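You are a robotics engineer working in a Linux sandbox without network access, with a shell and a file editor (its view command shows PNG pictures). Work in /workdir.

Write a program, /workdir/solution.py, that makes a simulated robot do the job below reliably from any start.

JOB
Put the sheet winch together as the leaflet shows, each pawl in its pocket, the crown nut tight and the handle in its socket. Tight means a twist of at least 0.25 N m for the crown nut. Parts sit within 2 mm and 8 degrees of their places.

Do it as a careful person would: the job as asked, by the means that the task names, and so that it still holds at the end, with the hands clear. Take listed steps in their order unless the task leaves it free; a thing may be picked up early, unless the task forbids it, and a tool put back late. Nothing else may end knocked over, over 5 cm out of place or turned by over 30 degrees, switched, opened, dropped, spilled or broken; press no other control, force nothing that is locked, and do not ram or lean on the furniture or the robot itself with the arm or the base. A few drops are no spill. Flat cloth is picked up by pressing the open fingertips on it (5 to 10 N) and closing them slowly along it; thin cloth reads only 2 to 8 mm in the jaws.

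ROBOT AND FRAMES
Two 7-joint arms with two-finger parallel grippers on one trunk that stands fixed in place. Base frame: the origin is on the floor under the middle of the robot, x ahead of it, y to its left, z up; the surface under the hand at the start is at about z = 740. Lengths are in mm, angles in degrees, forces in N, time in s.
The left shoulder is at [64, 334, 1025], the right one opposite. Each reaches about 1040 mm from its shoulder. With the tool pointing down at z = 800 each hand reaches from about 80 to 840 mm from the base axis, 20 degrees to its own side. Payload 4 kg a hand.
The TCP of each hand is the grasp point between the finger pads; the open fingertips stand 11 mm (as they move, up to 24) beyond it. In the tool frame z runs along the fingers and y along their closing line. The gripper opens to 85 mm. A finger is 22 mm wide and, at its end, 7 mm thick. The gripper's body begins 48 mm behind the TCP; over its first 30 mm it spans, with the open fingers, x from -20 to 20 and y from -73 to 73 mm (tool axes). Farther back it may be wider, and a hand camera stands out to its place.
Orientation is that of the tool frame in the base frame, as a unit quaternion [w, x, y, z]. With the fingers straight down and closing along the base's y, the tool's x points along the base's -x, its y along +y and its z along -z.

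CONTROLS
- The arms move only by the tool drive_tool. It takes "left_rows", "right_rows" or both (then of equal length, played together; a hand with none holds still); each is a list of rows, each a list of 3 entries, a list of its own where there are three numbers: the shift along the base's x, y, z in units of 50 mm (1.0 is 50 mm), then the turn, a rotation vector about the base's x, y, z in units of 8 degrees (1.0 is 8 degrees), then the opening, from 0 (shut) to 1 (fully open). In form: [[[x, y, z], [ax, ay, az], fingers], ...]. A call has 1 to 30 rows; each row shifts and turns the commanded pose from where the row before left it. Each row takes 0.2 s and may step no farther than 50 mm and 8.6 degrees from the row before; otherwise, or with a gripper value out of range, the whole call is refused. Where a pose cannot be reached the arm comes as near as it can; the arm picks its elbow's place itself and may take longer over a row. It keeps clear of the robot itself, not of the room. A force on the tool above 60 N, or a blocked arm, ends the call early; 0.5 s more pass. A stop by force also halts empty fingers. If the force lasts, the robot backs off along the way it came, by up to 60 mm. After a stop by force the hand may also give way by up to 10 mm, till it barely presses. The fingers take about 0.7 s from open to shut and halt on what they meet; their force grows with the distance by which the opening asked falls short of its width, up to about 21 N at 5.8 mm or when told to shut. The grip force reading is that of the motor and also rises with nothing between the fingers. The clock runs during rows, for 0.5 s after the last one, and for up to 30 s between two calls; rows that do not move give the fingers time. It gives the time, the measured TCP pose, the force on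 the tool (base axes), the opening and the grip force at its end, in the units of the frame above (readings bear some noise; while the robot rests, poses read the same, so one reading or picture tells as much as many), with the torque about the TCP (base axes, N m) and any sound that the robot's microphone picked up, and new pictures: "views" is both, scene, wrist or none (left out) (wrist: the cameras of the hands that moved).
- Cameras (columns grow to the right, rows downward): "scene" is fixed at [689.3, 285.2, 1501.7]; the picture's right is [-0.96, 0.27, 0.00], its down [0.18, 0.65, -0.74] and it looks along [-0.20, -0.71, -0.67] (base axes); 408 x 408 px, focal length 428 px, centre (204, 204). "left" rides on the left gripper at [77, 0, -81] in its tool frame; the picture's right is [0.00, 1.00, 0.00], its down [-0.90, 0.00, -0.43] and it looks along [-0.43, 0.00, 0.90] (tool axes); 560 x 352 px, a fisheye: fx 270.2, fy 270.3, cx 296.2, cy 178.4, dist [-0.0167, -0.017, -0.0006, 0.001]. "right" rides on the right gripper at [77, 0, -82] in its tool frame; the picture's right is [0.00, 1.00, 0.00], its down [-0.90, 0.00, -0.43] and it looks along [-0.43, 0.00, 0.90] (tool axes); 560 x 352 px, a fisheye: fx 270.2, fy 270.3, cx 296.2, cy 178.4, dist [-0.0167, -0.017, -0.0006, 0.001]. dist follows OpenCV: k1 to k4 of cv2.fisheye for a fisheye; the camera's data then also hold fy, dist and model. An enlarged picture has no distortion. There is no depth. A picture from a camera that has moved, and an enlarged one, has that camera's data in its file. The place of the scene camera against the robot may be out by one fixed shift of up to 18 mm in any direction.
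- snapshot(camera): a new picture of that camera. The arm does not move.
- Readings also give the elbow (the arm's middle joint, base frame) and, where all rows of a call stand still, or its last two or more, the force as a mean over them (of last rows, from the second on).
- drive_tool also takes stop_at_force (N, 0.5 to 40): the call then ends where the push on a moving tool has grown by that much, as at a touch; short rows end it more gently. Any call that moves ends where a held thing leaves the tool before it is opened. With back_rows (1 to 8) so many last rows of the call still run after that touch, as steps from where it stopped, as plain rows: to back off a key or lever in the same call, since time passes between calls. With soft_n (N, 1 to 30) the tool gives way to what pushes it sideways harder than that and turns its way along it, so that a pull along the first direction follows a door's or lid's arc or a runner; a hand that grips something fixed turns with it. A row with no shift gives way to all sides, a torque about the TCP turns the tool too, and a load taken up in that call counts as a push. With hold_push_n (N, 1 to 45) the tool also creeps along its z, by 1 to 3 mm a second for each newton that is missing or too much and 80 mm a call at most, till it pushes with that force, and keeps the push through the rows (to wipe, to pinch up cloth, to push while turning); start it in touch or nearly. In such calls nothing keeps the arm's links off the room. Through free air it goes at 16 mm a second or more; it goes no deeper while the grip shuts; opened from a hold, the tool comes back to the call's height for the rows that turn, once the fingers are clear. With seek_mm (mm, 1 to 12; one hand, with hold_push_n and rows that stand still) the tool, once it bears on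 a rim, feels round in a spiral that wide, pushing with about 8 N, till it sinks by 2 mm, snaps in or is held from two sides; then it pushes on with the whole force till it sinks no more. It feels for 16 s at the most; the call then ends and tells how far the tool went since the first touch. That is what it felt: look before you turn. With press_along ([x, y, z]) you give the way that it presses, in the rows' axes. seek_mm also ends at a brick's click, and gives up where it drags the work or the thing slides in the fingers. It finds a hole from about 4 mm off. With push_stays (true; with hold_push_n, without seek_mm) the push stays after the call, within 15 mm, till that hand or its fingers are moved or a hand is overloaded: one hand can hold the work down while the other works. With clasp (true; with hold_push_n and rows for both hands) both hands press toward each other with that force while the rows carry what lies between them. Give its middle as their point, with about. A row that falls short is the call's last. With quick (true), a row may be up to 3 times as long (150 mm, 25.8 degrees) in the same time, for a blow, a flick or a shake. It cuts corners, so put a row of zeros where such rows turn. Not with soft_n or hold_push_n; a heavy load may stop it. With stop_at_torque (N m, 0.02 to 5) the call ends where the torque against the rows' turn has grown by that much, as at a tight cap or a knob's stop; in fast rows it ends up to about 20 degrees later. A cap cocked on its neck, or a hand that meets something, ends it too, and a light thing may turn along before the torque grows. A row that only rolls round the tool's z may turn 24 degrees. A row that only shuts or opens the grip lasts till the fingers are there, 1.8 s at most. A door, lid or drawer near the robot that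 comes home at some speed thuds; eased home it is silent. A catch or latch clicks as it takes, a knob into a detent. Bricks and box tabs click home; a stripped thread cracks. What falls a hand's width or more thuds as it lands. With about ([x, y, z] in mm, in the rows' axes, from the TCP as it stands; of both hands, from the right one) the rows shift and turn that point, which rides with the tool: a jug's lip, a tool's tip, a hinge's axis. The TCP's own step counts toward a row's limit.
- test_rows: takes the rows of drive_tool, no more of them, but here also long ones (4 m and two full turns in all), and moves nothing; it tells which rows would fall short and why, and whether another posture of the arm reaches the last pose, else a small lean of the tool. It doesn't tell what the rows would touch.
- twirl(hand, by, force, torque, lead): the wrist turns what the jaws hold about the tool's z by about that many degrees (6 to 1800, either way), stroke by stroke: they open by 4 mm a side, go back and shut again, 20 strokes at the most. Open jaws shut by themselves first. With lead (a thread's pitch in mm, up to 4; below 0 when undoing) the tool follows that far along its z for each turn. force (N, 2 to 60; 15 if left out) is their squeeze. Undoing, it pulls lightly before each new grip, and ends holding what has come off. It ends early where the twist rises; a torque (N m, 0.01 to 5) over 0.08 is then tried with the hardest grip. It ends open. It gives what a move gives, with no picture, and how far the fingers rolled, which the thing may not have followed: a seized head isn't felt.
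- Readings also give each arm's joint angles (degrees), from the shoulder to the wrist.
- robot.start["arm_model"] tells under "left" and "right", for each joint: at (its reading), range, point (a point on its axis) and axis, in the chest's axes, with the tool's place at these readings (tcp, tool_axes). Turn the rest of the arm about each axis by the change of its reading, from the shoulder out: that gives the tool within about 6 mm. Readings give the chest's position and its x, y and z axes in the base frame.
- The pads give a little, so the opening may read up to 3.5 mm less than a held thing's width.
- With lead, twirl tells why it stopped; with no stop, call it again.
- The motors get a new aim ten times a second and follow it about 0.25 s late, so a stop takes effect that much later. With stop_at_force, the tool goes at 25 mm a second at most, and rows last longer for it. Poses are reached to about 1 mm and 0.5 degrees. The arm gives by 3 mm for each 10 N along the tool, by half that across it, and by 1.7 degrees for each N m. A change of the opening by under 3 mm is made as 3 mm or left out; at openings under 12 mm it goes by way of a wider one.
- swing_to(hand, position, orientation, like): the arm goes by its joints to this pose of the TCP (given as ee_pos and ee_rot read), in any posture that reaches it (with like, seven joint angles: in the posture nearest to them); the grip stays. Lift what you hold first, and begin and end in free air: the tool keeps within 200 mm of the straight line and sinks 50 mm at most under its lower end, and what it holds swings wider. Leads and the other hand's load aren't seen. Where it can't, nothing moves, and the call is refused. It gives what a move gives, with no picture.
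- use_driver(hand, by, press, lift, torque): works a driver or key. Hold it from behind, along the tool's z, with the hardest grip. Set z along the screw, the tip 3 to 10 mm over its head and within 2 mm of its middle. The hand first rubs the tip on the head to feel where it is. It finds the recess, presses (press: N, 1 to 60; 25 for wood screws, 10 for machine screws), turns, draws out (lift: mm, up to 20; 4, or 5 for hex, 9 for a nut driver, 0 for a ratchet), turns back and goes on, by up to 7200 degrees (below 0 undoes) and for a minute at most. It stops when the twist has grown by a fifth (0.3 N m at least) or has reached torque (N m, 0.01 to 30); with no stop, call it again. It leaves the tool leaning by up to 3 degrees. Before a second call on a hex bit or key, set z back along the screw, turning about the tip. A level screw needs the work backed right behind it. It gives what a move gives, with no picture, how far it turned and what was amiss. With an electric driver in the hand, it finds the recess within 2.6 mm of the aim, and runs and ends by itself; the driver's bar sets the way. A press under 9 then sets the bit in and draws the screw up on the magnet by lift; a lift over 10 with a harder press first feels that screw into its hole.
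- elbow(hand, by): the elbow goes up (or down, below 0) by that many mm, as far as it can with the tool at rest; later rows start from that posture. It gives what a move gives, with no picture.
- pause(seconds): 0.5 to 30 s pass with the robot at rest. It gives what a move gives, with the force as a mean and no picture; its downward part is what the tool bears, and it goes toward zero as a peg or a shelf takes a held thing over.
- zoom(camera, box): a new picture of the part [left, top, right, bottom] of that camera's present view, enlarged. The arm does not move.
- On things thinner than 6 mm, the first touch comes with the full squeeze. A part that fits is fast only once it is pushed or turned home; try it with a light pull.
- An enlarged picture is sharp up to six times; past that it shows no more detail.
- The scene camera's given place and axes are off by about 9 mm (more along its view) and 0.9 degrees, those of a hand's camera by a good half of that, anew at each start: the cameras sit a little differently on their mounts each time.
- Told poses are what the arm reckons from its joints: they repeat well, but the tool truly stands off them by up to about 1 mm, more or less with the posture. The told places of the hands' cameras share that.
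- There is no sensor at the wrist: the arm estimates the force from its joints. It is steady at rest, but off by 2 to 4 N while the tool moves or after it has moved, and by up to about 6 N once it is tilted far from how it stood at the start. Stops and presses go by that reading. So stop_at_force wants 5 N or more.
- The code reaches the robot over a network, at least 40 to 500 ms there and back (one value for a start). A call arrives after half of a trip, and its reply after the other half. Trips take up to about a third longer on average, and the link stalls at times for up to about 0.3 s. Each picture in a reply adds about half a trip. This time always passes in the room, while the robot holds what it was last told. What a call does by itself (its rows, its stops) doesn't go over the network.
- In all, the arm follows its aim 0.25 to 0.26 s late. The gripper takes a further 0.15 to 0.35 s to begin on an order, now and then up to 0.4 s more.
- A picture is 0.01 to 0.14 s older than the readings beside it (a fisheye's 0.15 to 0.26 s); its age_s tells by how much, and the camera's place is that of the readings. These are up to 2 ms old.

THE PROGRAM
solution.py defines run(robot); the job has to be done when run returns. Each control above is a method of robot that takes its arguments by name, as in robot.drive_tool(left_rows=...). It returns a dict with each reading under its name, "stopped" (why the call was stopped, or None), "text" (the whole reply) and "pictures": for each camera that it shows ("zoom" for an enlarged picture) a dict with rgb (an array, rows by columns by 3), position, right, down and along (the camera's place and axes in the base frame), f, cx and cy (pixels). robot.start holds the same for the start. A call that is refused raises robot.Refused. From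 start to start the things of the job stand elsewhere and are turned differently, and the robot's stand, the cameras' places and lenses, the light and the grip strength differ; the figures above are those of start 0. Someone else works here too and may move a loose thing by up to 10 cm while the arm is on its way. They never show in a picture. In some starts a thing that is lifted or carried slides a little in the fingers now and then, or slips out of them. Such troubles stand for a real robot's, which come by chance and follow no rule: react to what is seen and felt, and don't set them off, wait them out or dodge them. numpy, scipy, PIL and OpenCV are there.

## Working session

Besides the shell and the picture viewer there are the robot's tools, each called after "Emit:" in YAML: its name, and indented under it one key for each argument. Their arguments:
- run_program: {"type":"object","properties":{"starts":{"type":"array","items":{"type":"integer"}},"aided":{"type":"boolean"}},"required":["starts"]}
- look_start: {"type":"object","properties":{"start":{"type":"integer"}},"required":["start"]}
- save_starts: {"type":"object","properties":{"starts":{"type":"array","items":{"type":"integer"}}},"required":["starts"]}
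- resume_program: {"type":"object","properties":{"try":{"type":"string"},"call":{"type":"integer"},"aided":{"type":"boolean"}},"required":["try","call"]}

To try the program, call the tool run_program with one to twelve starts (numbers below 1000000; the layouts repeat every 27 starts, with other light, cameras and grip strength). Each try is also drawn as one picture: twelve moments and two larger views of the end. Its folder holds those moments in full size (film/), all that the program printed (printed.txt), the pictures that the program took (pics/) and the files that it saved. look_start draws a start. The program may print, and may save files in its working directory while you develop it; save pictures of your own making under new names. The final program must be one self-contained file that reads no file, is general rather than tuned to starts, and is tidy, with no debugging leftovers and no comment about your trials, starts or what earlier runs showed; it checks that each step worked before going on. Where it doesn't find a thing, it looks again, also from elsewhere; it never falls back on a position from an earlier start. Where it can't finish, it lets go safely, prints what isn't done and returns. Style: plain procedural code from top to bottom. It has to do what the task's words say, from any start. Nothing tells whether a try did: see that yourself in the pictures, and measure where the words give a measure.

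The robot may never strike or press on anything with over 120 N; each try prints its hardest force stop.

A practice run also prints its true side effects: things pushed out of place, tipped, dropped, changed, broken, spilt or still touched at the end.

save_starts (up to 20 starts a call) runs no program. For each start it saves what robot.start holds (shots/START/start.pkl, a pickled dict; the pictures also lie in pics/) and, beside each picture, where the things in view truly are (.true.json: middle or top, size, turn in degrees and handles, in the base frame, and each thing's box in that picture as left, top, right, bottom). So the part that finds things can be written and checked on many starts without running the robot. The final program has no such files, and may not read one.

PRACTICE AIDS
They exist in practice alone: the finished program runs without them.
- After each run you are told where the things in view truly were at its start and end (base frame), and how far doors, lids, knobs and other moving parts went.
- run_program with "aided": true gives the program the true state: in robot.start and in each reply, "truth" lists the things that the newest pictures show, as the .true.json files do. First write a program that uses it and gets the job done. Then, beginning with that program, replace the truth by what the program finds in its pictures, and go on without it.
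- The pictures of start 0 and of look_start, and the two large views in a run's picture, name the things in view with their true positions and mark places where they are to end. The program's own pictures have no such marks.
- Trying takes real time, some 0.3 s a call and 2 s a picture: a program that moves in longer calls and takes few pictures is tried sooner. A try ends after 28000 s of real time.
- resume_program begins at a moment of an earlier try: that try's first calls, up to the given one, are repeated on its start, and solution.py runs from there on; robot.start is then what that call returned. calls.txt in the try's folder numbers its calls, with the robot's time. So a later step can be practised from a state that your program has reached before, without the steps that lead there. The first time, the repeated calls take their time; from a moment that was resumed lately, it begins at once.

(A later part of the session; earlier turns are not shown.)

```bash
cd /workdir && cat dev/s3_edges.py dev/s4_search.py dev/debug.py tmp/t6.py
```

```text
# ---------------------------------------------------------------- fitting shapes to the edges in pictures

LOOSE = (20, 20, 20, 20, 20, 20)


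def camera_pose(picture):
    axes = np.c_[picture["right"], picture["down"], picture["along"]]
    return frame(picture["position"], Rotation.from_matrix(axes).as_matrix())


def make_view(pictures):
    """One view out of enlarged pictures taken from one place. Its energy is the structure tensor (xx, xy, yy),
    without smooth shading, scaled so that the grain is about 1, and zero where no picture reaches."""
    pose, pictures = camera_pose(pictures[-1]), sorted(pictures, key=lambda picture: picture["f"])
    f = pictures[len(pictures) // 2]["f"]
    spans = np.array([([[0, 0], p["rgb"].shape[1::-1]] - np.array([p["cx"], p["cy"]])) * f / p["f"] for p in pictures])
    corner = spans[:, 0].min(0)
    width, height = np.round(spans[:, 1].max(0) - corner).astype(int)
    rgb, energy = np.zeros((height, width, 3), np.uint8), np.zeros((height, width, 3), np.float32)
    seen = np.zeros((height, width), np.uint8)
    for picture, span in zip(pictures, spans - corner):
        (left, top), (right, bottom), scale = *np.round(span).astype(int), f / picture["f"]
        warp = np.c_[scale * np.eye(2), span[0] - [left, top] + (scale - 1) / 2]
        warped = cv2.warpAffine(np.ascontiguousarray(picture["rgb"], np.uint8), warp, (right - left, bottom - top),
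                                flags=cv2.INTER_CUBIC, borderMode=cv2.BORDER_REPLICATE)
        smooth = cv2.GaussianBlur(np.sqrt(warped.astype(np.float32) + 20), (0, 0), 1.0)
        gx, gy = cv2.Scharr(smooth, -1, 1, 0)[3:-3, 3:-3], cv2.Scharr(smooth, -1, 0, 1)[3:-3, 3:-3]
        tensor = cv2.merge([cv2.transform(a * b, np.ones((1, 3))) for a, b in ((gx, gx), (gx, gy), (gy, gy))])
        steepness = np.sqrt(tensor[..., 0] + tensor[..., 2]) + 1e-3
        grain = max(float(np.percentile(steepness[::3, ::3], 20)), 0.55)
        shading = cv2.erode(cv2.blur(steepness, (3, 3)), np.ones((7, 7), np.uint8))
        tensor *= np.square(np.maximum(1 - shading / steepness, 0) / grain)[..., None]
        inside = np.s_[top + 3:bottom - 3, left + 3:right - 3]
        rgb[inside], energy[inside], seen[inside] = warped[3:-3, 3:-3], tensor, 1
    return SimpleNamespace(pose=pose, f=f, centre=-corner - 0.5, rgb=rgb, seen=seen, energy=energy, covers=[])


def project(view, points):
    local = moved(inverse(view.pose), points)
    return local[..., :2] / np.maximum(local[..., 2:], 1) * view.f + view.centre


def pick_pixels(image, pixels):
    column, row = np.moveaxis(np.clip(np.round(pixels), 0, np.array(image.shape[1::-1]) - 1).astype(int), -1, 0)
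    return image[row, column]


def sample(image, pixels):
    pixels = pixels.astype(np.float32)
    return cv2.remap(image, pixels[..., 0], pixels[..., 1], cv2.INTER_LINEAR, borderMode=cv2.BORDER_REPLICATE)


def in_sight(eye, points, covers):
    """Which points none of the covers (shape and pose) hides from the eye."""
    clear = np.ones(len(points), bool)
    for shape, pose in covers:
        local_eye, local = moved(inverse(pose), eye), moved(inverse(pose), points)
        bounds = (np.array([shape.vertices.min(0), shape.vertices.max(0)])[:, None] - local_eye) / (local - local_eye + 1e-9)
        near = clear & (bounds.min(0).max(1) < np.minimum(bounds.max(0).min(1), 0.998))
        if near.any():
            clear[near] = ~hidden_by(shape, local_eye, local[near])
    return clear


def showing(view, shape, pose, covers):
    """Indices of the shape's edge points that the view shows."""
    index = visible_edges(shape, moved(inverse(pose), view.pose[:3, 3]))
    index = index[pick_pixels(view.seen, project(view, moved(pose, shape.points[index]))) > 0]
    return index[in_sight(view.pose[:3, 3], moved(pose, shape.points[index]), covers + view.covers)]


def match_edges(view, points, along, reach):
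    """For model edge points: the direction in which each is measured, the way to the best edge in the picture
    (mm), that edge's strength (0 to 1), and the size of a pixel there."""
    local, pixels = moved(inverse(view.pose), points), project(view, points)
    pixel = np.maximum(local[:, 2:], 20) / view.f
    normal = unit(project(view, points + 0.1 * along) - pixels)[:, ::-1] * [1, -1]
    span = int(1.6 * reach / np.median(pixel) + 3)
    steps = np.arange(-span, span + 1)
    energy = sample(view.energy, pixels[:, None] + steps[:, None] * normal[:, None])
    nx, ny = normal[:, :1], normal[:, 1:]
    across = np.maximum(energy[..., 0] * nx * nx + 2 * energy[..., 1] * nx * ny + energy[..., 2] * ny * ny, 0)
    askew = np.sqrt(np.maximum(energy[..., 0] + energy[..., 2] - across, 0))[:, 1:-1]
    across = np.sqrt(across)
    before, here, after = across[:, :-2], across[:, 1:-1], across[:, 2:]
    peak = (here >= before) & (here > after)
    offset = (steps[1:-1] + 0.5 * peak * (after - before) / np.maximum(2 * here - before - after, 1e-6)) * pixel
    strength = np.maximum(here - 2 * askew - 1.5, 0) * peak
    strength = strength / (strength + 3)
    best = np.arange(len(points)), np.argmax(strength * np.exp(-(offset / np.maximum(reach, pixel)) ** 2), 1)
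    direction = np.c_[normal, -np.sum(normal * local[:, :2], 1) / local[:, 2]] @ view.pose[:3, :3].T
    return direction, np.where(strength[best] > 0, offset[best], 0), strength[best], pixel[:, 0]


def refine(shape, pose, views, covers, reach, slack=LOOSE):
    """Fit a shape to the views, from up to reach mm off. Slack is how far it is likely to be from the given pose,
    along and about the base's axes. Gives the pose and a score: the share of its edges that were found,
    among those of the headings that did worst."""
    middle, shift, axes = moved(pose, shape.middle), np.zeros(3), np.eye(3)
    margin = [shape.radius * view.f / size(middle - view.pose[:3, 3]) for view in views]
    views = [view for view, extra in zip(views, margin)
             if (abs(project(view, middle) - np.array(view.seen.shape[::-1]) / 2) < np.array(view.seen.shape[::-1]) / 2 + extra).all()]
    fitted = pose
    for step, reach in enumerate(np.geomspace(reach, 0.4, int(4 + 3 * np.log(reach / 0.4)))):
        if step % 3 == 0:
            shown = [(view, index) for view in views for index in [showing(view, shape, fitted, covers)] if len(index)]
        if not shown:
            return pose, 0.0
        matches = []
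        for view, index in shown:
            points, along = moved(fitted, shape.points[index]), shape.along[index] @ fitted[:3, :3].T
            length = shape.length[index] * size(np.cross(along, unit(points - view.pose[:3, 3])))
            matches.append((points, length, *match_edges(view, points, along, reach)))
        points, length, direction, offset, strength, pixel = map(np.concatenate, zip(*matches))
        blur = np.maximum(reach, pixel)
        weight = length * strength / (1 + (1.5 * offset / blur) ** 2) / (4 * blur ** 2)
        slope = np.c_[direction, np.radians(np.cross(points - middle - shift, direction))]
        prior = 1 / np.square(slack)
        change = np.linalg.solve(slope.T @ (slope * weight[:, None]) + np.diag(prior),
                                 slope.T @ (weight * offset) - prior * np.r_[shift, turn_vector(axes)])
        shift, axes = shift + change[:3], turn(change[3:]) @ axes
        fitted = frame(middle + shift - axes @ middle, axes) @ pose
    found = length * strength * np.exp(-((offset - slope @ change) / (0.5 + pixel)) ** 2)
    across = direction @ null_space([sum(unit(view.pose[:3, 3] - middle) for view, _ in shown)])
    facing = (unit(across) @ circle(1, corners=12)[:6].T) ** 4
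    return fitted, np.sort(found @ facing / (length @ facing + shape.radius / 3))[:2].mean()


def best_fit(shape, pose, views, covers, reach, slack, tries):
    """Like refine, but begun afresh a number of times from near the best fit so far."""
    chance = np.random.default_rng(0)
    best = refine(shape, pose, views, covers, reach, slack)
    for _ in range(tries):
        jolt, middle = chance.uniform(0.15, 1) * reach, moved(best[0], shape.middle)
        axes = turn(np.minimum(40 * jolt / shape.radius, np.divide(slack[3:], 3)) * chance.normal(size=3))
        shift = jolt * (0.4 * chance.normal(size=3) + 0.7 * chance.normal() * unit(views[0].pose[:3, 3] - middle))
        start = frame(middle + shift - axes @ middle, axes) @ best[0]
        best = max(best, refine(shape, start, views, covers, max(jolt, 1), slack), key=lambda fit: fit[1])
    return best


# ---------------------------------------------------------------- searching for things

SIDES = sphere(400)
SIDE_TREE = cKDTree(SIDES)
BINS = 8
FOUND = 0.27


def sketch(shape, side):
    """An even sample of the edges that show from one of the sides: points and their directions."""
    if side not in shape.sketches:
        index = visible_edges(shape, shape.middle + 2000 * SIDES[side] + 0.1)
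        length = np.cumsum(shape.length[index] * size(np.cross(shape.along[index], SIDES[side])))
        index = index[np.searchsorted(length, (np.arange(120) + 0.5) / 120 * length[-1])]
        shape.sketches[side] = shape.points[index], shape.along[index]
    return shape.sketches[side]


def blank_out(view, shape, pose, edges_only=False, stroke=5):
    """Take what a known thing accounts for out of the view, so that it is not mistaken for another."""
    outlines = shape.triangles
    if edges_only:
        index = visible_edges(shape, moved(inverse(pose), view.pose[:3, 3]))
        outlines = shape.points[index, None] + (shape.along * shape.length[:, None])[index, None] * [[-0.5], [0.5]]
    outlines = moved(pose, outlines)
    outlines = np.round(project(view, outlines[(moved(inverse(view.pose), outlines)[..., 2] > 2).all(1)])).astype(np.int32)
    mask = cv2.polylines(np.zeros_like(view.seen), list(outlines), True, 1, stroke)
    for outline in [] if edges_only else outlines:
        cv2.fillConvexPoly(mask, outline, 1)
    view.energy[mask > 0] = 0


def trace_edges(view):
    """The edges in a view: the slant of the ray to each, its heading on a level plane, and its strength."""
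    xx, xy, yy = cv2.split(view.energy)
    power, angle = cv2.cartToPolar(xx - yy, 2 * xy)
    gx, gy = cv2.polarToCart(np.minimum(np.sqrt(power), 500), angle / 2)
    row, column = np.nonzero(cv2.Canny((gx * 20).astype(np.int16), (gy * 20).astype(np.int16), 40, 70, L2gradient=True))
    rays = np.c_[(np.c_[column, row] - view.centre) / view.f, np.ones(len(row))] @ view.pose[:3, :3].T
    tangents = np.c_[gy[row, column], -gx[row, column]] @ view.pose[:3, :2].T
    slant = rays[:, :2] / np.maximum(-rays[:, 2:], 1e-3)
    order = np.argsort(slant[:, 0])
    power = power[row, column][order]
    return slant[order], bearing(np.cross(Z, np.cross(rays, tangents)))[order], power / (power + 30)


def edge_maps(edges, eye, middle, cell, half):
    """Edges cast on the level plane round the middle, as one blurred map for each heading, less the clutter."""
    slant, heading, strength = edges
    drop = eye[2] - middle[2]
    near = slice(*np.searchsorted(slant[:, 0], (middle[0] - eye[0] + np.array([-half, half]) * cell) / drop))
    cells = np.round((eye[:2] - middle[:2] + slant[near] * drop) / cell).astype(int)
    inside = abs(cells[:, 1]) <= half
    cells, heading, strength = cells[inside] + half, heading[near][inside] * BINS / 180, strength[near][inside]
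    maps = np.zeros((2 * half + 1, 2 * half + 1, BINS), np.float32)
    for step in (-1, 0, 1):
        nearest = np.round(heading).astype(int) + step
        np.add.at(maps, (cells[:, 0], cells[:, 1], nearest % BINS), strength * np.exp(-(heading - nearest) ** 2))
    return maps


def rough_poses(kind, attitudes, sights, area, level, cell, tile=100):
    """Slide the kind in each attitude over an area (points), tile by tile. Gives the best scores with their poses."""
    height = np.median(swept(attitudes, kind.shape.points[kind.shape.crease][::20])[..., 2])
    reach, templates, peaks = int(tile / 2 / cell) + 1, {}, []
    for place in np.unique(np.round(area[:, :2] / tile), axis=0) * tile:
        middle, total, count = np.r_[place, level + height], 0, 0.7
        ground = middle + cell * np.dstack([*np.mgrid[-reach:reach + 1, -reach:reach + 1], np.zeros((2 * reach + 1,) * 2)])
        for view, edges in sights:
            eye = view.pose[:3, 3] - middle
            side, distance = SIDE_TREE.query(unit(eye))[1], 1.3 ** round(np.log(size(eye)) / np.log(1.3))
            seen = pick_pixels(view.seen, project(view, ground)).ravel()
            if SIDES[side, 2] < 0.4 or seen.mean() < 0.2:
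                continue
            if (side, distance) not in templates:
                templates[side, distance] = template(kind.shape, frame(-height * Z) @ attitudes, distance * SIDES[side], cell)
            weights, cells, margin = templates[side, distance]
            maps = edge_maps(edges, view.pose[:3, 3], middle, cell, reach + margin)
            maps = np.tanh(cv2.GaussianBlur(maps, (0, 0), 0.8) * (3 * size(eye) / view.f / cell))
            maps = (maps - cv2.blur(maps, (9, 9)).mean(2, keepdims=True)).astype(np.float32).transpose(2, 0, 1).copy()
            windows = sliding_window_view(maps, ground.shape[:2], axis=(1, 2))[cells].reshape(len(cells[0]), -1)
            total, count = total + (weights @ windows) * seen, count + seen
        if np.ndim(total):
            score = (total.max(0) / count).reshape(ground.shape[:2])
            for index in np.flatnonzero((score >= cv2.dilate(score, np.ones((9, 9)))) & (score > 0.1)):
                pose = frame(ground.reshape(-1, 3)[index] - height * Z) @ attitudes[total[:, index].argmax()]
                peaks.append((score.flat[index], pose))
    return peaks


def template(shape, attitudes, eye, cell):
    """For each attitude, the weights of the cells (heading, x, y) on z = 0 that its edges cover, seen from the eye."""
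    sides = SIDE_TREE.query(unit(eye) @ attitudes[:, :3, :3])[1]
    points, along = np.swapaxes([sketch(shape, side) for side in sides], 0, 1)
    cast, ahead = (eye - rays * eye[2] / rays[..., 2:] for rays in (swept(attitudes, p) - eye for p in (points, points + along)))
    x, y, _ = np.moveaxis(np.round(cast / cell).astype(int), -1, 0)
    heading = np.round(bearing(ahead - cast) * BINS / 180).astype(int) % BINS
    margin = max(abs(x).max(), abs(y).max())
    layout = (BINS, 2 * margin + 1, 2 * margin + 1)
    used, column = np.unique(np.ravel_multi_index((heading, x + margin, y + margin), layout).ravel(), return_inverse=True)
    rarity = 1 / (5 + np.take_along_axis((heading[..., None] == np.arange(BINS)).sum(1), heading, 1))
    rarity /= rarity.sum(1, keepdims=True)
    weights = csr_matrix((rarity.ravel(), (np.arange(x.size) // x.shape[1], column)), dtype=np.float32)
    return weights, np.unravel_index(used, layout), margin


def best_apart(kind, peaks, count):
    """The poses of the best peaks that lie apart from each other."""
    poses = []
    for _, pose in sorted(peaks, key=lambda peak: -peak[0]):
        middle = moved(pose, kind.shape.middle)
        if len(poses) < count and all(size(middle - moved(other, kind.shape.middle)) > kind.shape.radius / 3 for other in poses):
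            poses.append(pose)
    return poses


def candidates(job, kind, sights, area, effort):
    """Likely poses: at rest where the kind usually lies (effort 0), on top of something (1), or leaning anyhow (2)."""
    cell, yaws = float(np.clip(kind.shape.radius / 12, 1.5, 6)), job.heading + np.arange(0, 360, 12)
    levels = job.table + (np.arange(0, 40, 3 * cell) if effort else np.array([kind.lift]))
    ups = [Z] if kind.round and not effort else kind.rests
    if kind.name == "leaflet":
        ups, yaws, levels = [Z], job.heading + np.arange(-30, 31, 2), [job.table]
    attitudes = resting(kind, ups, yaws)
    poses = best_apart(kind, [peak for level in levels for peak in rough_poses(kind, attitudes, sights, area, level, cell)], 15)
    if effort < 2 or not poses or kind.name == "leaflet":
        return poses
    attitudes = resting(kind, distinct(SIDES, kind.twins, 11), yaws)
    attitudes = attitudes[swept(attitudes, kind.shape.middle[None])[:, 0, 2] < 65]
    area = swept(np.array(poses[:8]), kind.shape.middle[None])[:, 0]
    return best_apart(kind, [peak for level in levels for peak in rough_poses(kind, attitudes, sights, area, level, cell)], 15)


def likely_fits(job, kind, views, sights, area, effort):
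    """Candidates fitted to the views, without those that score low or stray from the way they were taken to lie."""
    for guess in candidates(job, kind, sights, area, effort):
        pose, score = best_fit(kind.shape, guess, views, covers_of(job), min(kind.shape.radius / 7, 10), LOOSE, effort)
        rise = moved(pose, kind.shape.middle)[2] - moved(guess, kind.shape.middle)[2]
        DEBUG("fit", kind, pose, score, effort)  # DEV
        if (score > FOUND + 0.06 * bool(effort) and angle_between(pose[2, :3], guess[2, :3]) < (10, 20, 40)[effort]
                and (effort or abs(rise) < 2 + kind.shape.radius / 40)):
            yield score, kind, pose


def search(job, views, area, most_effort):
    """Find the things whose places are not known. Plain little ones come late: they resemble pieces of the others."""
    for view in views:
        for cover in view.covers:
            blank_out(view, *cover, stroke=25)
        for thing in located(job):
            blank_out(view, thing.kind.shape, thing.pose, thing.kind.name in ("base", "racks"))
    groups = {"leaflet": "leaflet", "thrust washer": "washers", "nylon washer": "washers", "pawl": "pawls"}
    for group, effort in (("leaflet", 0), ("others", 0), ("washers", 0), ("others", 1), ("others", 2), ("washers", 1),
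                          ("washers", 2), *[("pawls", effort) for effort in range(most_effort + 1)]):
        lost = [thing for thing in job.things if thing.pose is None and groups.get(thing.kind.name, "others") == group]
        sights = [(view, trace_edges(view)) for view in views if lost]
        fits = [fit for kind in {thing.kind.name: thing.kind for thing in lost}.values()
                for fit in likely_fits(job, kind, views, sights, area, effort)]
        for score, kind, pose in sorted(fits, key=lambda fit: -fit[0]):
            thing = next((thing for thing in lost if thing.kind is kind and thing.pose is None), None)
            if thing and refine(kind.shape, pose, views, covers_of(job), 0.5)[1] > max(FOUND, 0.7 * score):
                thing.pose, score = best_fit(kind.shape, pose, views, covers_of(job), 2 + kind.shape.radius / 40, LOOSE, 6)
                DEBUG("found", kind, thing.pose, score, effort)  # DEV
                for view in views:
                    blank_out(view, kind.shape, thing.pose)


import time as _time, pickle as _pickle, builtins as _builtins, traceback as _tb
np.set_printoptions(precision=1, suppress=True, linewidth=250)
_D = SimpleNamespace(log=None, t0=_time.time(), n=0, calls=0, t=0)
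def _say(*a):
    if _D.log is None: _D.log = open('log.txt', 'w')
    _builtins.print('%4d c%d t%d' % (_time.time() - _D.t0, _D.calls, _D.t), *[round(float(x), 2) if isinstance(x, (float, np.floating)) else x for x in a], file=_D.log, flush=True)
def print(*a): _say('PRINT', *a); _builtins.print(*a)
def _diff(kind, pose, ref): return moved(pose, kind.shape.middle) - moved(ref, kind.shape.middle), turn_vector(pose[:3, :3] @ ref[:3, :3].T)
def DEBUG(what, *a):
    if what == 'fit': return
    if what in ('found', 'review'): return _say(what, a[0].name, moved(a[1], a[0].shape.middle), 'up', a[1][2, :3], a[2], a[3])
    if what == 'route': return a[2] is None and _say('NO ROUTE', a[0].name, a[0].tool[:3, 3], a[1][:3, 3], a[1][:3, 2])
    if what == 'step':
        _pickle.dump({k: ([(t.kind.name, t.pose, t.last, t.fixed) for t in v] if k == 'things' else v) for k, v in vars(a[0]).items() if k not in ('robot', 'base', 'racks')}, open('job%02d.pkl' % a[1], 'wb'))
        return _say('STEP', *a[1:])
    if what == 'plan':
        job, thing, places, b = a
        if not b: return _say('NO PLAN', thing.kind.name, places.exact)
        p, q = b.pose @ b.grasp, places.poses[b.place] @ b.grasp
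        return _say('plan' if places.exact else 'ASIDE', thing.kind.name, b.hand.name, 'cost', b.cost, 'w', b.width, 'lean %d %d' % (angle_between(p[:3, 2], -Z), angle_between(q[:3, 2], -Z)), 'hold', moved(inverse(b.grasp), thing.kind.shape.middle), 'at', p[:3, 3], 'to', places.poses[b.place][:3, 3], places.poses[b.place][2, :3])
    if what == 'view':
        tag, view, kind, pose, score = a[:5]; _D.n += 1; im = view.rgb[..., ::-1].copy()
        if pose is not None:
            i = showing(view, kind.shape, pose, [])
            for u in project(view, moved(pose, kind.shape.points[i])): cv2.circle(im, tuple(int(x * 16) for x in u), 6, (255, 255, 0), -1, cv2.LINE_AA, 4)
        cv2.imwrite('v%03d_%s.jpg' % (_D.n, tag), im)
        return _say('v%03d' % _D.n, tag, kind.name, score, *(_diff(kind, pose, a[5]) if len(a) > 5 else [] if pose is None else [pose[:3, 3]]))
    _say(what, *a)
class _Robot:
    def __init__(s, r): s.r = r; s.start = r.start; s.Refused = r.Refused
    def __getattr__(s, name):
        def call(**k):
            try: r = getattr(s.r, name)(**k)
            except s.Refused as e: _say('REFUSED', name, e); raise
            _D.calls += 1; _D.t = r.get('t', _D.t)
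            odd = [l for l in r.get('text', '').split('\n') if any(w in l for w in ('short', 'sound', 'heard', 'thud', 'click', 'crack', 'first touch'))]
            if r.get('stopped') or odd or name in ('swing_to', 'elbow'): _say('call', name, r.get('stopped'), *odd)
            return r
        return call
_run = run
def run(robot):
    try: _run(_Robot(robot))
    except Exception: _say('CRASH', _tb.format_exc()); raise
"offline: plan every step on a saved world"
exec(open('/workdir/dev/meas.py').read()); import os; os.chdir('/workdir/tmp'); exec(open('/workdir/dev/debug.py').read()); _D.log=sys.stdout
K=make_kinds()
for n in map(int,sys.argv[1:]):
    st=pickle.load(open(f'/workdir/shots/{n%27}/start.pkl','rb'))
    things=[SimpleNamespace(kind=K[k],pose=p,last=None,fixed=i<3) for i,(k,p) in enumerate(pickle.load(open(f'/workdir/tmp/world_{n}.pkl','rb')))]
    job=SimpleNamespace(hands=[make_hand(st,h) for h in('left','right')],things=things,base=things[0],table=740.,chance=np.random.default_rng(0)); note(job,st)
    for h in job.hands: h.calibrated=True
    def go(h,goal):
        c=route(job,h,goal); DEBUG('route',h,goal,c); at(h,goal)
    def at(h,goal): h.tool=goal; h.joints[6]=h.roll_sign*posture(h,goal)[3]
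    def home(h): way=turn(np.sign(h.shoulder[1])*60*Z); return frame(h.shoulder+way@[400,0,75],way@turn(180*X))
    def do(t,P,b):
        h=b.hand; at(h,home(h)); h.width=h.opening=opening_for(b.width); go(h,b.pose@b.grasp@BACK); r=rise_to_clear(job,t,t.pose); t.pose=None
        at(h,frame(r*Z)@b.pose@b.grasp); h.load=t; h.hold=inverse(b.grasp); h.opening=0; h.width=b.width; q=P.poses[b.place]@b.grasp
        go(h,frame(P.rises[b.place]*Z)@q); h.load=None; t.pose=P.poses[b.place]; h.width=h.opening=opening_for(b.width); at(h,q@BACK); go(h,home(h))
    for name,seat in SEATS:
        seat=job.base.pose@seat
        for it in range(3):
            t=next((t for t in loose(job) if t.kind.name==name),None)
            if t is None: break
            top=on_top_of(job,t); P=seat_places(job,t,seat); b=None if top else plan_carry(job,t,P)
            if b: do(t,P,b); t.pose=seat; t.fixed=True; break
            t=top or t; P=free_places(job,t); b=plan_carry(job,t,P)
            if not b: break
            do(t,P,b); up=t.kind.rests[angle_between(t.kind.rests,t.pose[2,:3]).argmin()]; R=t.pose[:3,:3]@turn(turn_between(up,t.pose[2,:3])); t.pose=frame(np.r_[t.pose[:2,3],740-(t.kind.hull@R[2]).min()],R)
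```

```bash
cd /workdir && export OMP_NUM_THREADS=1 && cat dev/meas.py | head -60; ls tmp/world_*; cat dev/build.sh; python tmp/t6.py 32 2>&1 | cut -c1-200
```

```text
import pickle,glob,sys
import time
for _f in sorted(glob.glob('/workdir/dev/s[0-9]_*.py')): exec(compile(open(_f).read(),_f,'exec'))
from PIL import Image
np.set_printoptions(precision=2,suppress=True,linewidth=200)
def load(run): return pickle.load(open(glob.glob(f'/workdir/runs/{run:03d}*/pics.pkl')[0],'rb'))
def in_picture(v,u): return pick_pixels(v.seen,u)>0
def mkview(p,x=np.zeros(6)):
    P=p if isinstance(p,list) else [p]; v=make_view(P); p=P[-1]
    vars(v).update(told=v.pose,pose=v.pose@frame(x[:3],turn(x[3:])),tag=p['tag'],truth=p.get('truth'),cam=p['cam']); return v
def data(start,tags='base|fingers|tile|scenez'):
    D=pickle.load(open(sorted(glob.glob(f'/workdir/runs/*_start{start}/data.pkl'))[-1],'rb')); G=[]; T=[]
    for p in D['pics']:
        for t in p['truth'] or []:
            if not any(t['name']==o['name'] and size(np.subtract(t['centre'],o['centre']))<4 for o in T): T.append(t)
        if p['tag'] not in tags.split('|'): continue
        p['rgb']=cv2.imdecode(p['rgb'],1)
        if G and G[-1][0]['tag']==p['tag'] and size(G[-1][0]['position']-p['position'])<3: G[-1].append(p)
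        else: G.append([p])
    return [mkview(g) for g in G],D['bench'],T
def overlay(v,items,sc=1.5):
    im=cv2.resize(v.rgb,None,fx=sc,fy=sc,interpolation=cv2.INTER_CUBIC)
    for shape,pose in items:
        i=visible_edges(shape,moved(inverse(pose),v.pose[:3,3]))
        for u in (project(v,moved(pose,shape.points[i]))+.5)*sc-.5:
            if abs(u).max()<5000: cv2.circle(im,tuple(int(a*16) for a in u),7,(0,255,255),-1,cv2.LINE_AA,4)
    return im
def sheet(ims,cols,out='/workdir/tmp/m.png'):
    H=max(i.shape[0] for i in ims);W=max(i.shape[1] for i in ims); o=np.zeros((H*((len(ims)+cols-1)//cols),W*cols,3),np.uint8)
    for k,i in enumerate(ims): o[k//cols*H:k//cols*H+i.shape[0],k%cols*W:k%cols*W+i.shape[1]]=i
    Image.fromarray(o).save(out)
def fit_dims(build,dims,free,pose,views,x,reaches,fit_cam=False,dof=(0,1,2,3,4,5),per_view=0.2,dim_sd=2.):
    "joint fit of dims, pose, hand-eye, and per-viewpoint camera shifts"
    dims=dict(dims); x=np.array(x,float)
    keys=sorted(set(tuple(np.round(v.told[:3,3]/5)) for v in views)); grp=[keys.index(tuple(np.round(v.told[:3,3]/5))) for v in views]
    sh=np.zeros((len(keys),3))
    for reach in reaches:
        shape=make_shape(*build(dims)); dV=[]
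        for k in free:
            d2=dict(dims); d2[k]+=1e-3; dV.append((np.concatenate([s.reshape(-1,3) for s in build(d2)])-shape.vertices)/1e-3)
        n=12+len(free)+3*len(keys); A=[];b=[];W=[]
        for v,g in zip(views,grp):
            v.pose=frame(sh[g])@v.told@frame(x[:3],turn(x[3:]))
            i=visible_edges(shape,moved(inverse(pose),v.pose[:3,3])); P=moved(pose,shape.points[i]); ok=in_picture(v,project(v,P)); i=i[ok];P=P[ok]
            if not len(i): continue
            L=moved(inverse(v.pose),P); s=v.f/L[:,2]; r=max(reach*np.median(s),1.)
            nrm,off,st=match_edges(v,P,shape.along[i]@pose[:3,:3].T,r)
            gl=np.c_[nrm,-np.sum(nrm*L[:,:2],1)/L[:,2]]; gw=gl@v.pose[:3,:3].T
            J=np.zeros((len(i),n)); J[:,:3]=gw; J[:,3:6]=np.cross(P-pose[:3,3],gw)*np.pi/180
            J[:,6:9]=-gl; J[:,9:12]=-np.cross(L,gl)*np.pi/180
            for k,d in enumerate(dV):
                f=shape.share[i,None]; J[:,12+k]=np.sum((d[shape.ends[i,0]]*(1-f)+d[shape.ends[i,1]]*f)@pose[:3,:3].T*gw,1)
            J[:,12+len(free)+3*g:15+len(free)+3*g]=-gw
            A.append(J);b.append(off/s);W.append(st*np.minimum(shape.length[i],2)/2/(1+(2*off/r)**2)/(r/np.median(s))**2)
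        A=np.concatenate(A);b=np.concatenate(b);W=np.concatenate(W)
        pr=np.r_[[1e-3 if k in dof else 1e12 for k in range(6)],[1e-2 if fit_cam else 1e12]*6,[1/dim_sd**2]*len(free),[30/per_view**2]*sh.size]
        g=A.T@(W*b); g[-sh.size:]-=pr[-sh.size:]*sh.ravel()
        d=np.linalg.solve(A.T@(A*W[:,None])+np.diag(pr),g)
        pose=frame(pose[:3,3]+d[:3],turn(d[3:6])@pose[:3,:3]); x+=d[6:12]
        for k,e in zip(free,d[12:]): dims[k]+=e
tmp/world_27.pkl
tmp/world_28.pkl
tmp/world_32.pkl
tmp/world_33.pkl
tmp/world_34.pkl
tmp/world_35.pkl
tmp/world_36.pkl
tmp/world_41.pkl
tmp/world_46.pkl
tmp/world_48.pkl
tmp/world_49.pkl
tmp/world_52.pkl
cd /workdir
if [ "$1" = final ]; then cat dev/s[0-9]_*.py | grep -v '# DEV$' > solution.py; else cat dev/s[0-9]_*.py dev/debug.py > solution.py; fi
python -m py_compile solution.py; wc -l solution.py
/workdir/dev/s7_plan.py:29: RuntimeWarning: divide by zero encountered in divide
  cost = grip.cost + 14 / touch + abs(aside) / 25 + x @ grip.point / 100
   0 c0 t0 NO PLAN pawl True
   0 c0 t0 ASIDE pawl left cost 21.32 w 12.0 lean 43 44 hold [-0.1  0.  26.9] at [483.1 201.8 767.1] to [516.2  13.5 752. ] [ 0. -1.  0.]
   1 c0 t0 NO PLAN pawl True
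   2 c0 t0 ASIDE pawl left cost 11.66 w 12.0 lean 44 45 hold [-3.1  0.  26.9] at [530.6  38.4 768.3] to [ 644.5 -205.   755. ] [ 0.  0. -1.]
   3 c0 t0 NO PLAN pawl True
   3 c0 t0 ASIDE pawl left cost 20.61 w 12.0 lean 45 44 hold [-3.1  0.  26.9] at [ 628.2 -205.   768.7] to [516.2  13.5 752. ] [ 0. -1.  0.]
   4 c0 t0 NO PLAN pawl True
   4 c0 t0 ASIDE pawl left cost 11.6 w 12.0 lean 44 45 hold [-3.1  0.  26.9] at [530.6  38.4 768.3] to [ 644.5 -230.   755. ] [ 0.  0. -1.]
   5 c0 t0 NO PLAN pawl True
   5 c0 t0 ASIDE pawl left cost 20.9 w 12.0 lean 45 44 hold [-3.1  0.  26.9] at [ 628.2 -230.   768.7] to [516.2  13.5 752. ] [ 0. -1.  0.]
   6 c0 t0 NO PLAN pawl True
   6 c0 t0 ASIDE pawl left cost 11.92 w 12.0 lean 44 45 hold [-0.1  0.  28.4] at [530.1  37.5 771.5] to [ 669.5 -205.   755. ] [ 0.  0. -1.]
   7 c0 t0 plan pawl right cost 6.0 w 23.0 lean 22 22 hold [ 7.   0.  26.2] at [ 670.  -208.6  774.4] to [626.3  -6.3 768. ] [0. 0. 1.]
   9 c0 t0 plan pawl left cost 6.32 w 23.0 lean 14 14 hold [ 0.   0.  26.2] at [561.  204.1 772.4] to [626.3 -53.7 768. ] [0. 0. 1.]
  10 c0 t0 plan spindle right cost 2.34 w 20.0 lean 7 7 hold [-4.9  0.  57. ] at [ 767.1 -180.   853.6] to [650. -30. 811.] [0. 0. 1.]
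  11 c0 t0 plan thrust washer left cost 8.26 w 51.0 lean 45 45 hold [ 7.   0.  16.5] at [754.2 336.9 775.2] to [650. -30. 789.] [0. 0. 1.]
  13 c0 t0 plan roller bearing left cost 4.23 w 41.0 lean 42 45 hold [ 7.   0.  21.1] at [504.7 243.9 771. ] to [650. -30. 785.] [0. 0. 1.]
  14 c0 t0 plan bearing spacer left cost 7.37 w 39.0 lean 7 7 hold [-7.   0.  19.8] at [658.5 141.3 765.5] to [650. -30. 847.] [0. 0. 1.]
  15 c0 t0 plan roller bearing left cost 4.05 w 41.0 lean 28 29 hold [-0.   0.  21.1] at [809.2  27.8 768.9] to [650. -30. 825.] [0. 0. 1.]
  17 c0 t0 plan drum left cost 2.53 w 58.0 lean 29 29 hold [ 3.5  0.  25.6] at [557.7 376.9 792.2] to [650. -30. 774.] [0. 0. 1.]
  18 c0 t0 plan wide-bore jaw right cost 3.43 w 52.0 lean 0 0 hold [ 0.   0.  18.8] at [479.6 100.  766.6] to [650. -30. 839.] [0. 0. 1.]
  18 c0 t0 plan stripper ring right cost 4.6 w 59.6 lean 0 0 hold [ 0.   0.  16.2] at [ 538.9 -309.6  761.7] to [650. -30. 844.] [0. 0. 1.]
  19 c0 t0 plan crown jaw right cost 3.47 w 50.0 lean 0 0 hold [ 0.   0.  20.7] at [ 597.7 -428.3  767.9] to [650. -30. 847.] [0. 0. 1.]
  20 c0 t0 NO PLAN nylon washer True
  20 c0 t0 ASIDE nylon washer right cost 23.54 w 48.0 lean 44 46 hold [-7.  0. 17.] at [753.2 243.3 775.6] to [521.9  19.6 763.9] [-1.   0.2  0. ]
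  21 c0 t0 NO PLAN nylon washer True
  21 c0 t0 ASIDE nylon washer right cost 15.01 w 48.0 lean 46 25 hold [-4.  0. 17.] at [505.8  24.7 773. ] to [545.6 220.  751.5] [-0.3  0.  -0.9]
  22 c0 t0 NO PLAN nylon washer True
  22 c0 t0 NO PLAN nylon washer False
  23 c0 t0 plan feeder arm right cost 5.13 w 46.0 lean 13 29 hold [-22.9   5.1  24.7] at [767.1 -57.  771.9] to [650.  -30.  865.5] [0. 0. 1.]
  24 c0 t0 plan crown nut right cost 3.73 w 44.6 lean 1 0 hold [ 0.   0.  19.1] at [ 490.7 -173.4  764.8] to [650.  -30.  880.5] [0. 0. 1.]
  26 c0 t0 plan handle right cost 4.94 w 11.0 lean 29 90 hold [17.3 26.5 12.3] at [ 541.7 -122.   772.1] to [650. -30. 908.] [0. 0. 1.]
```

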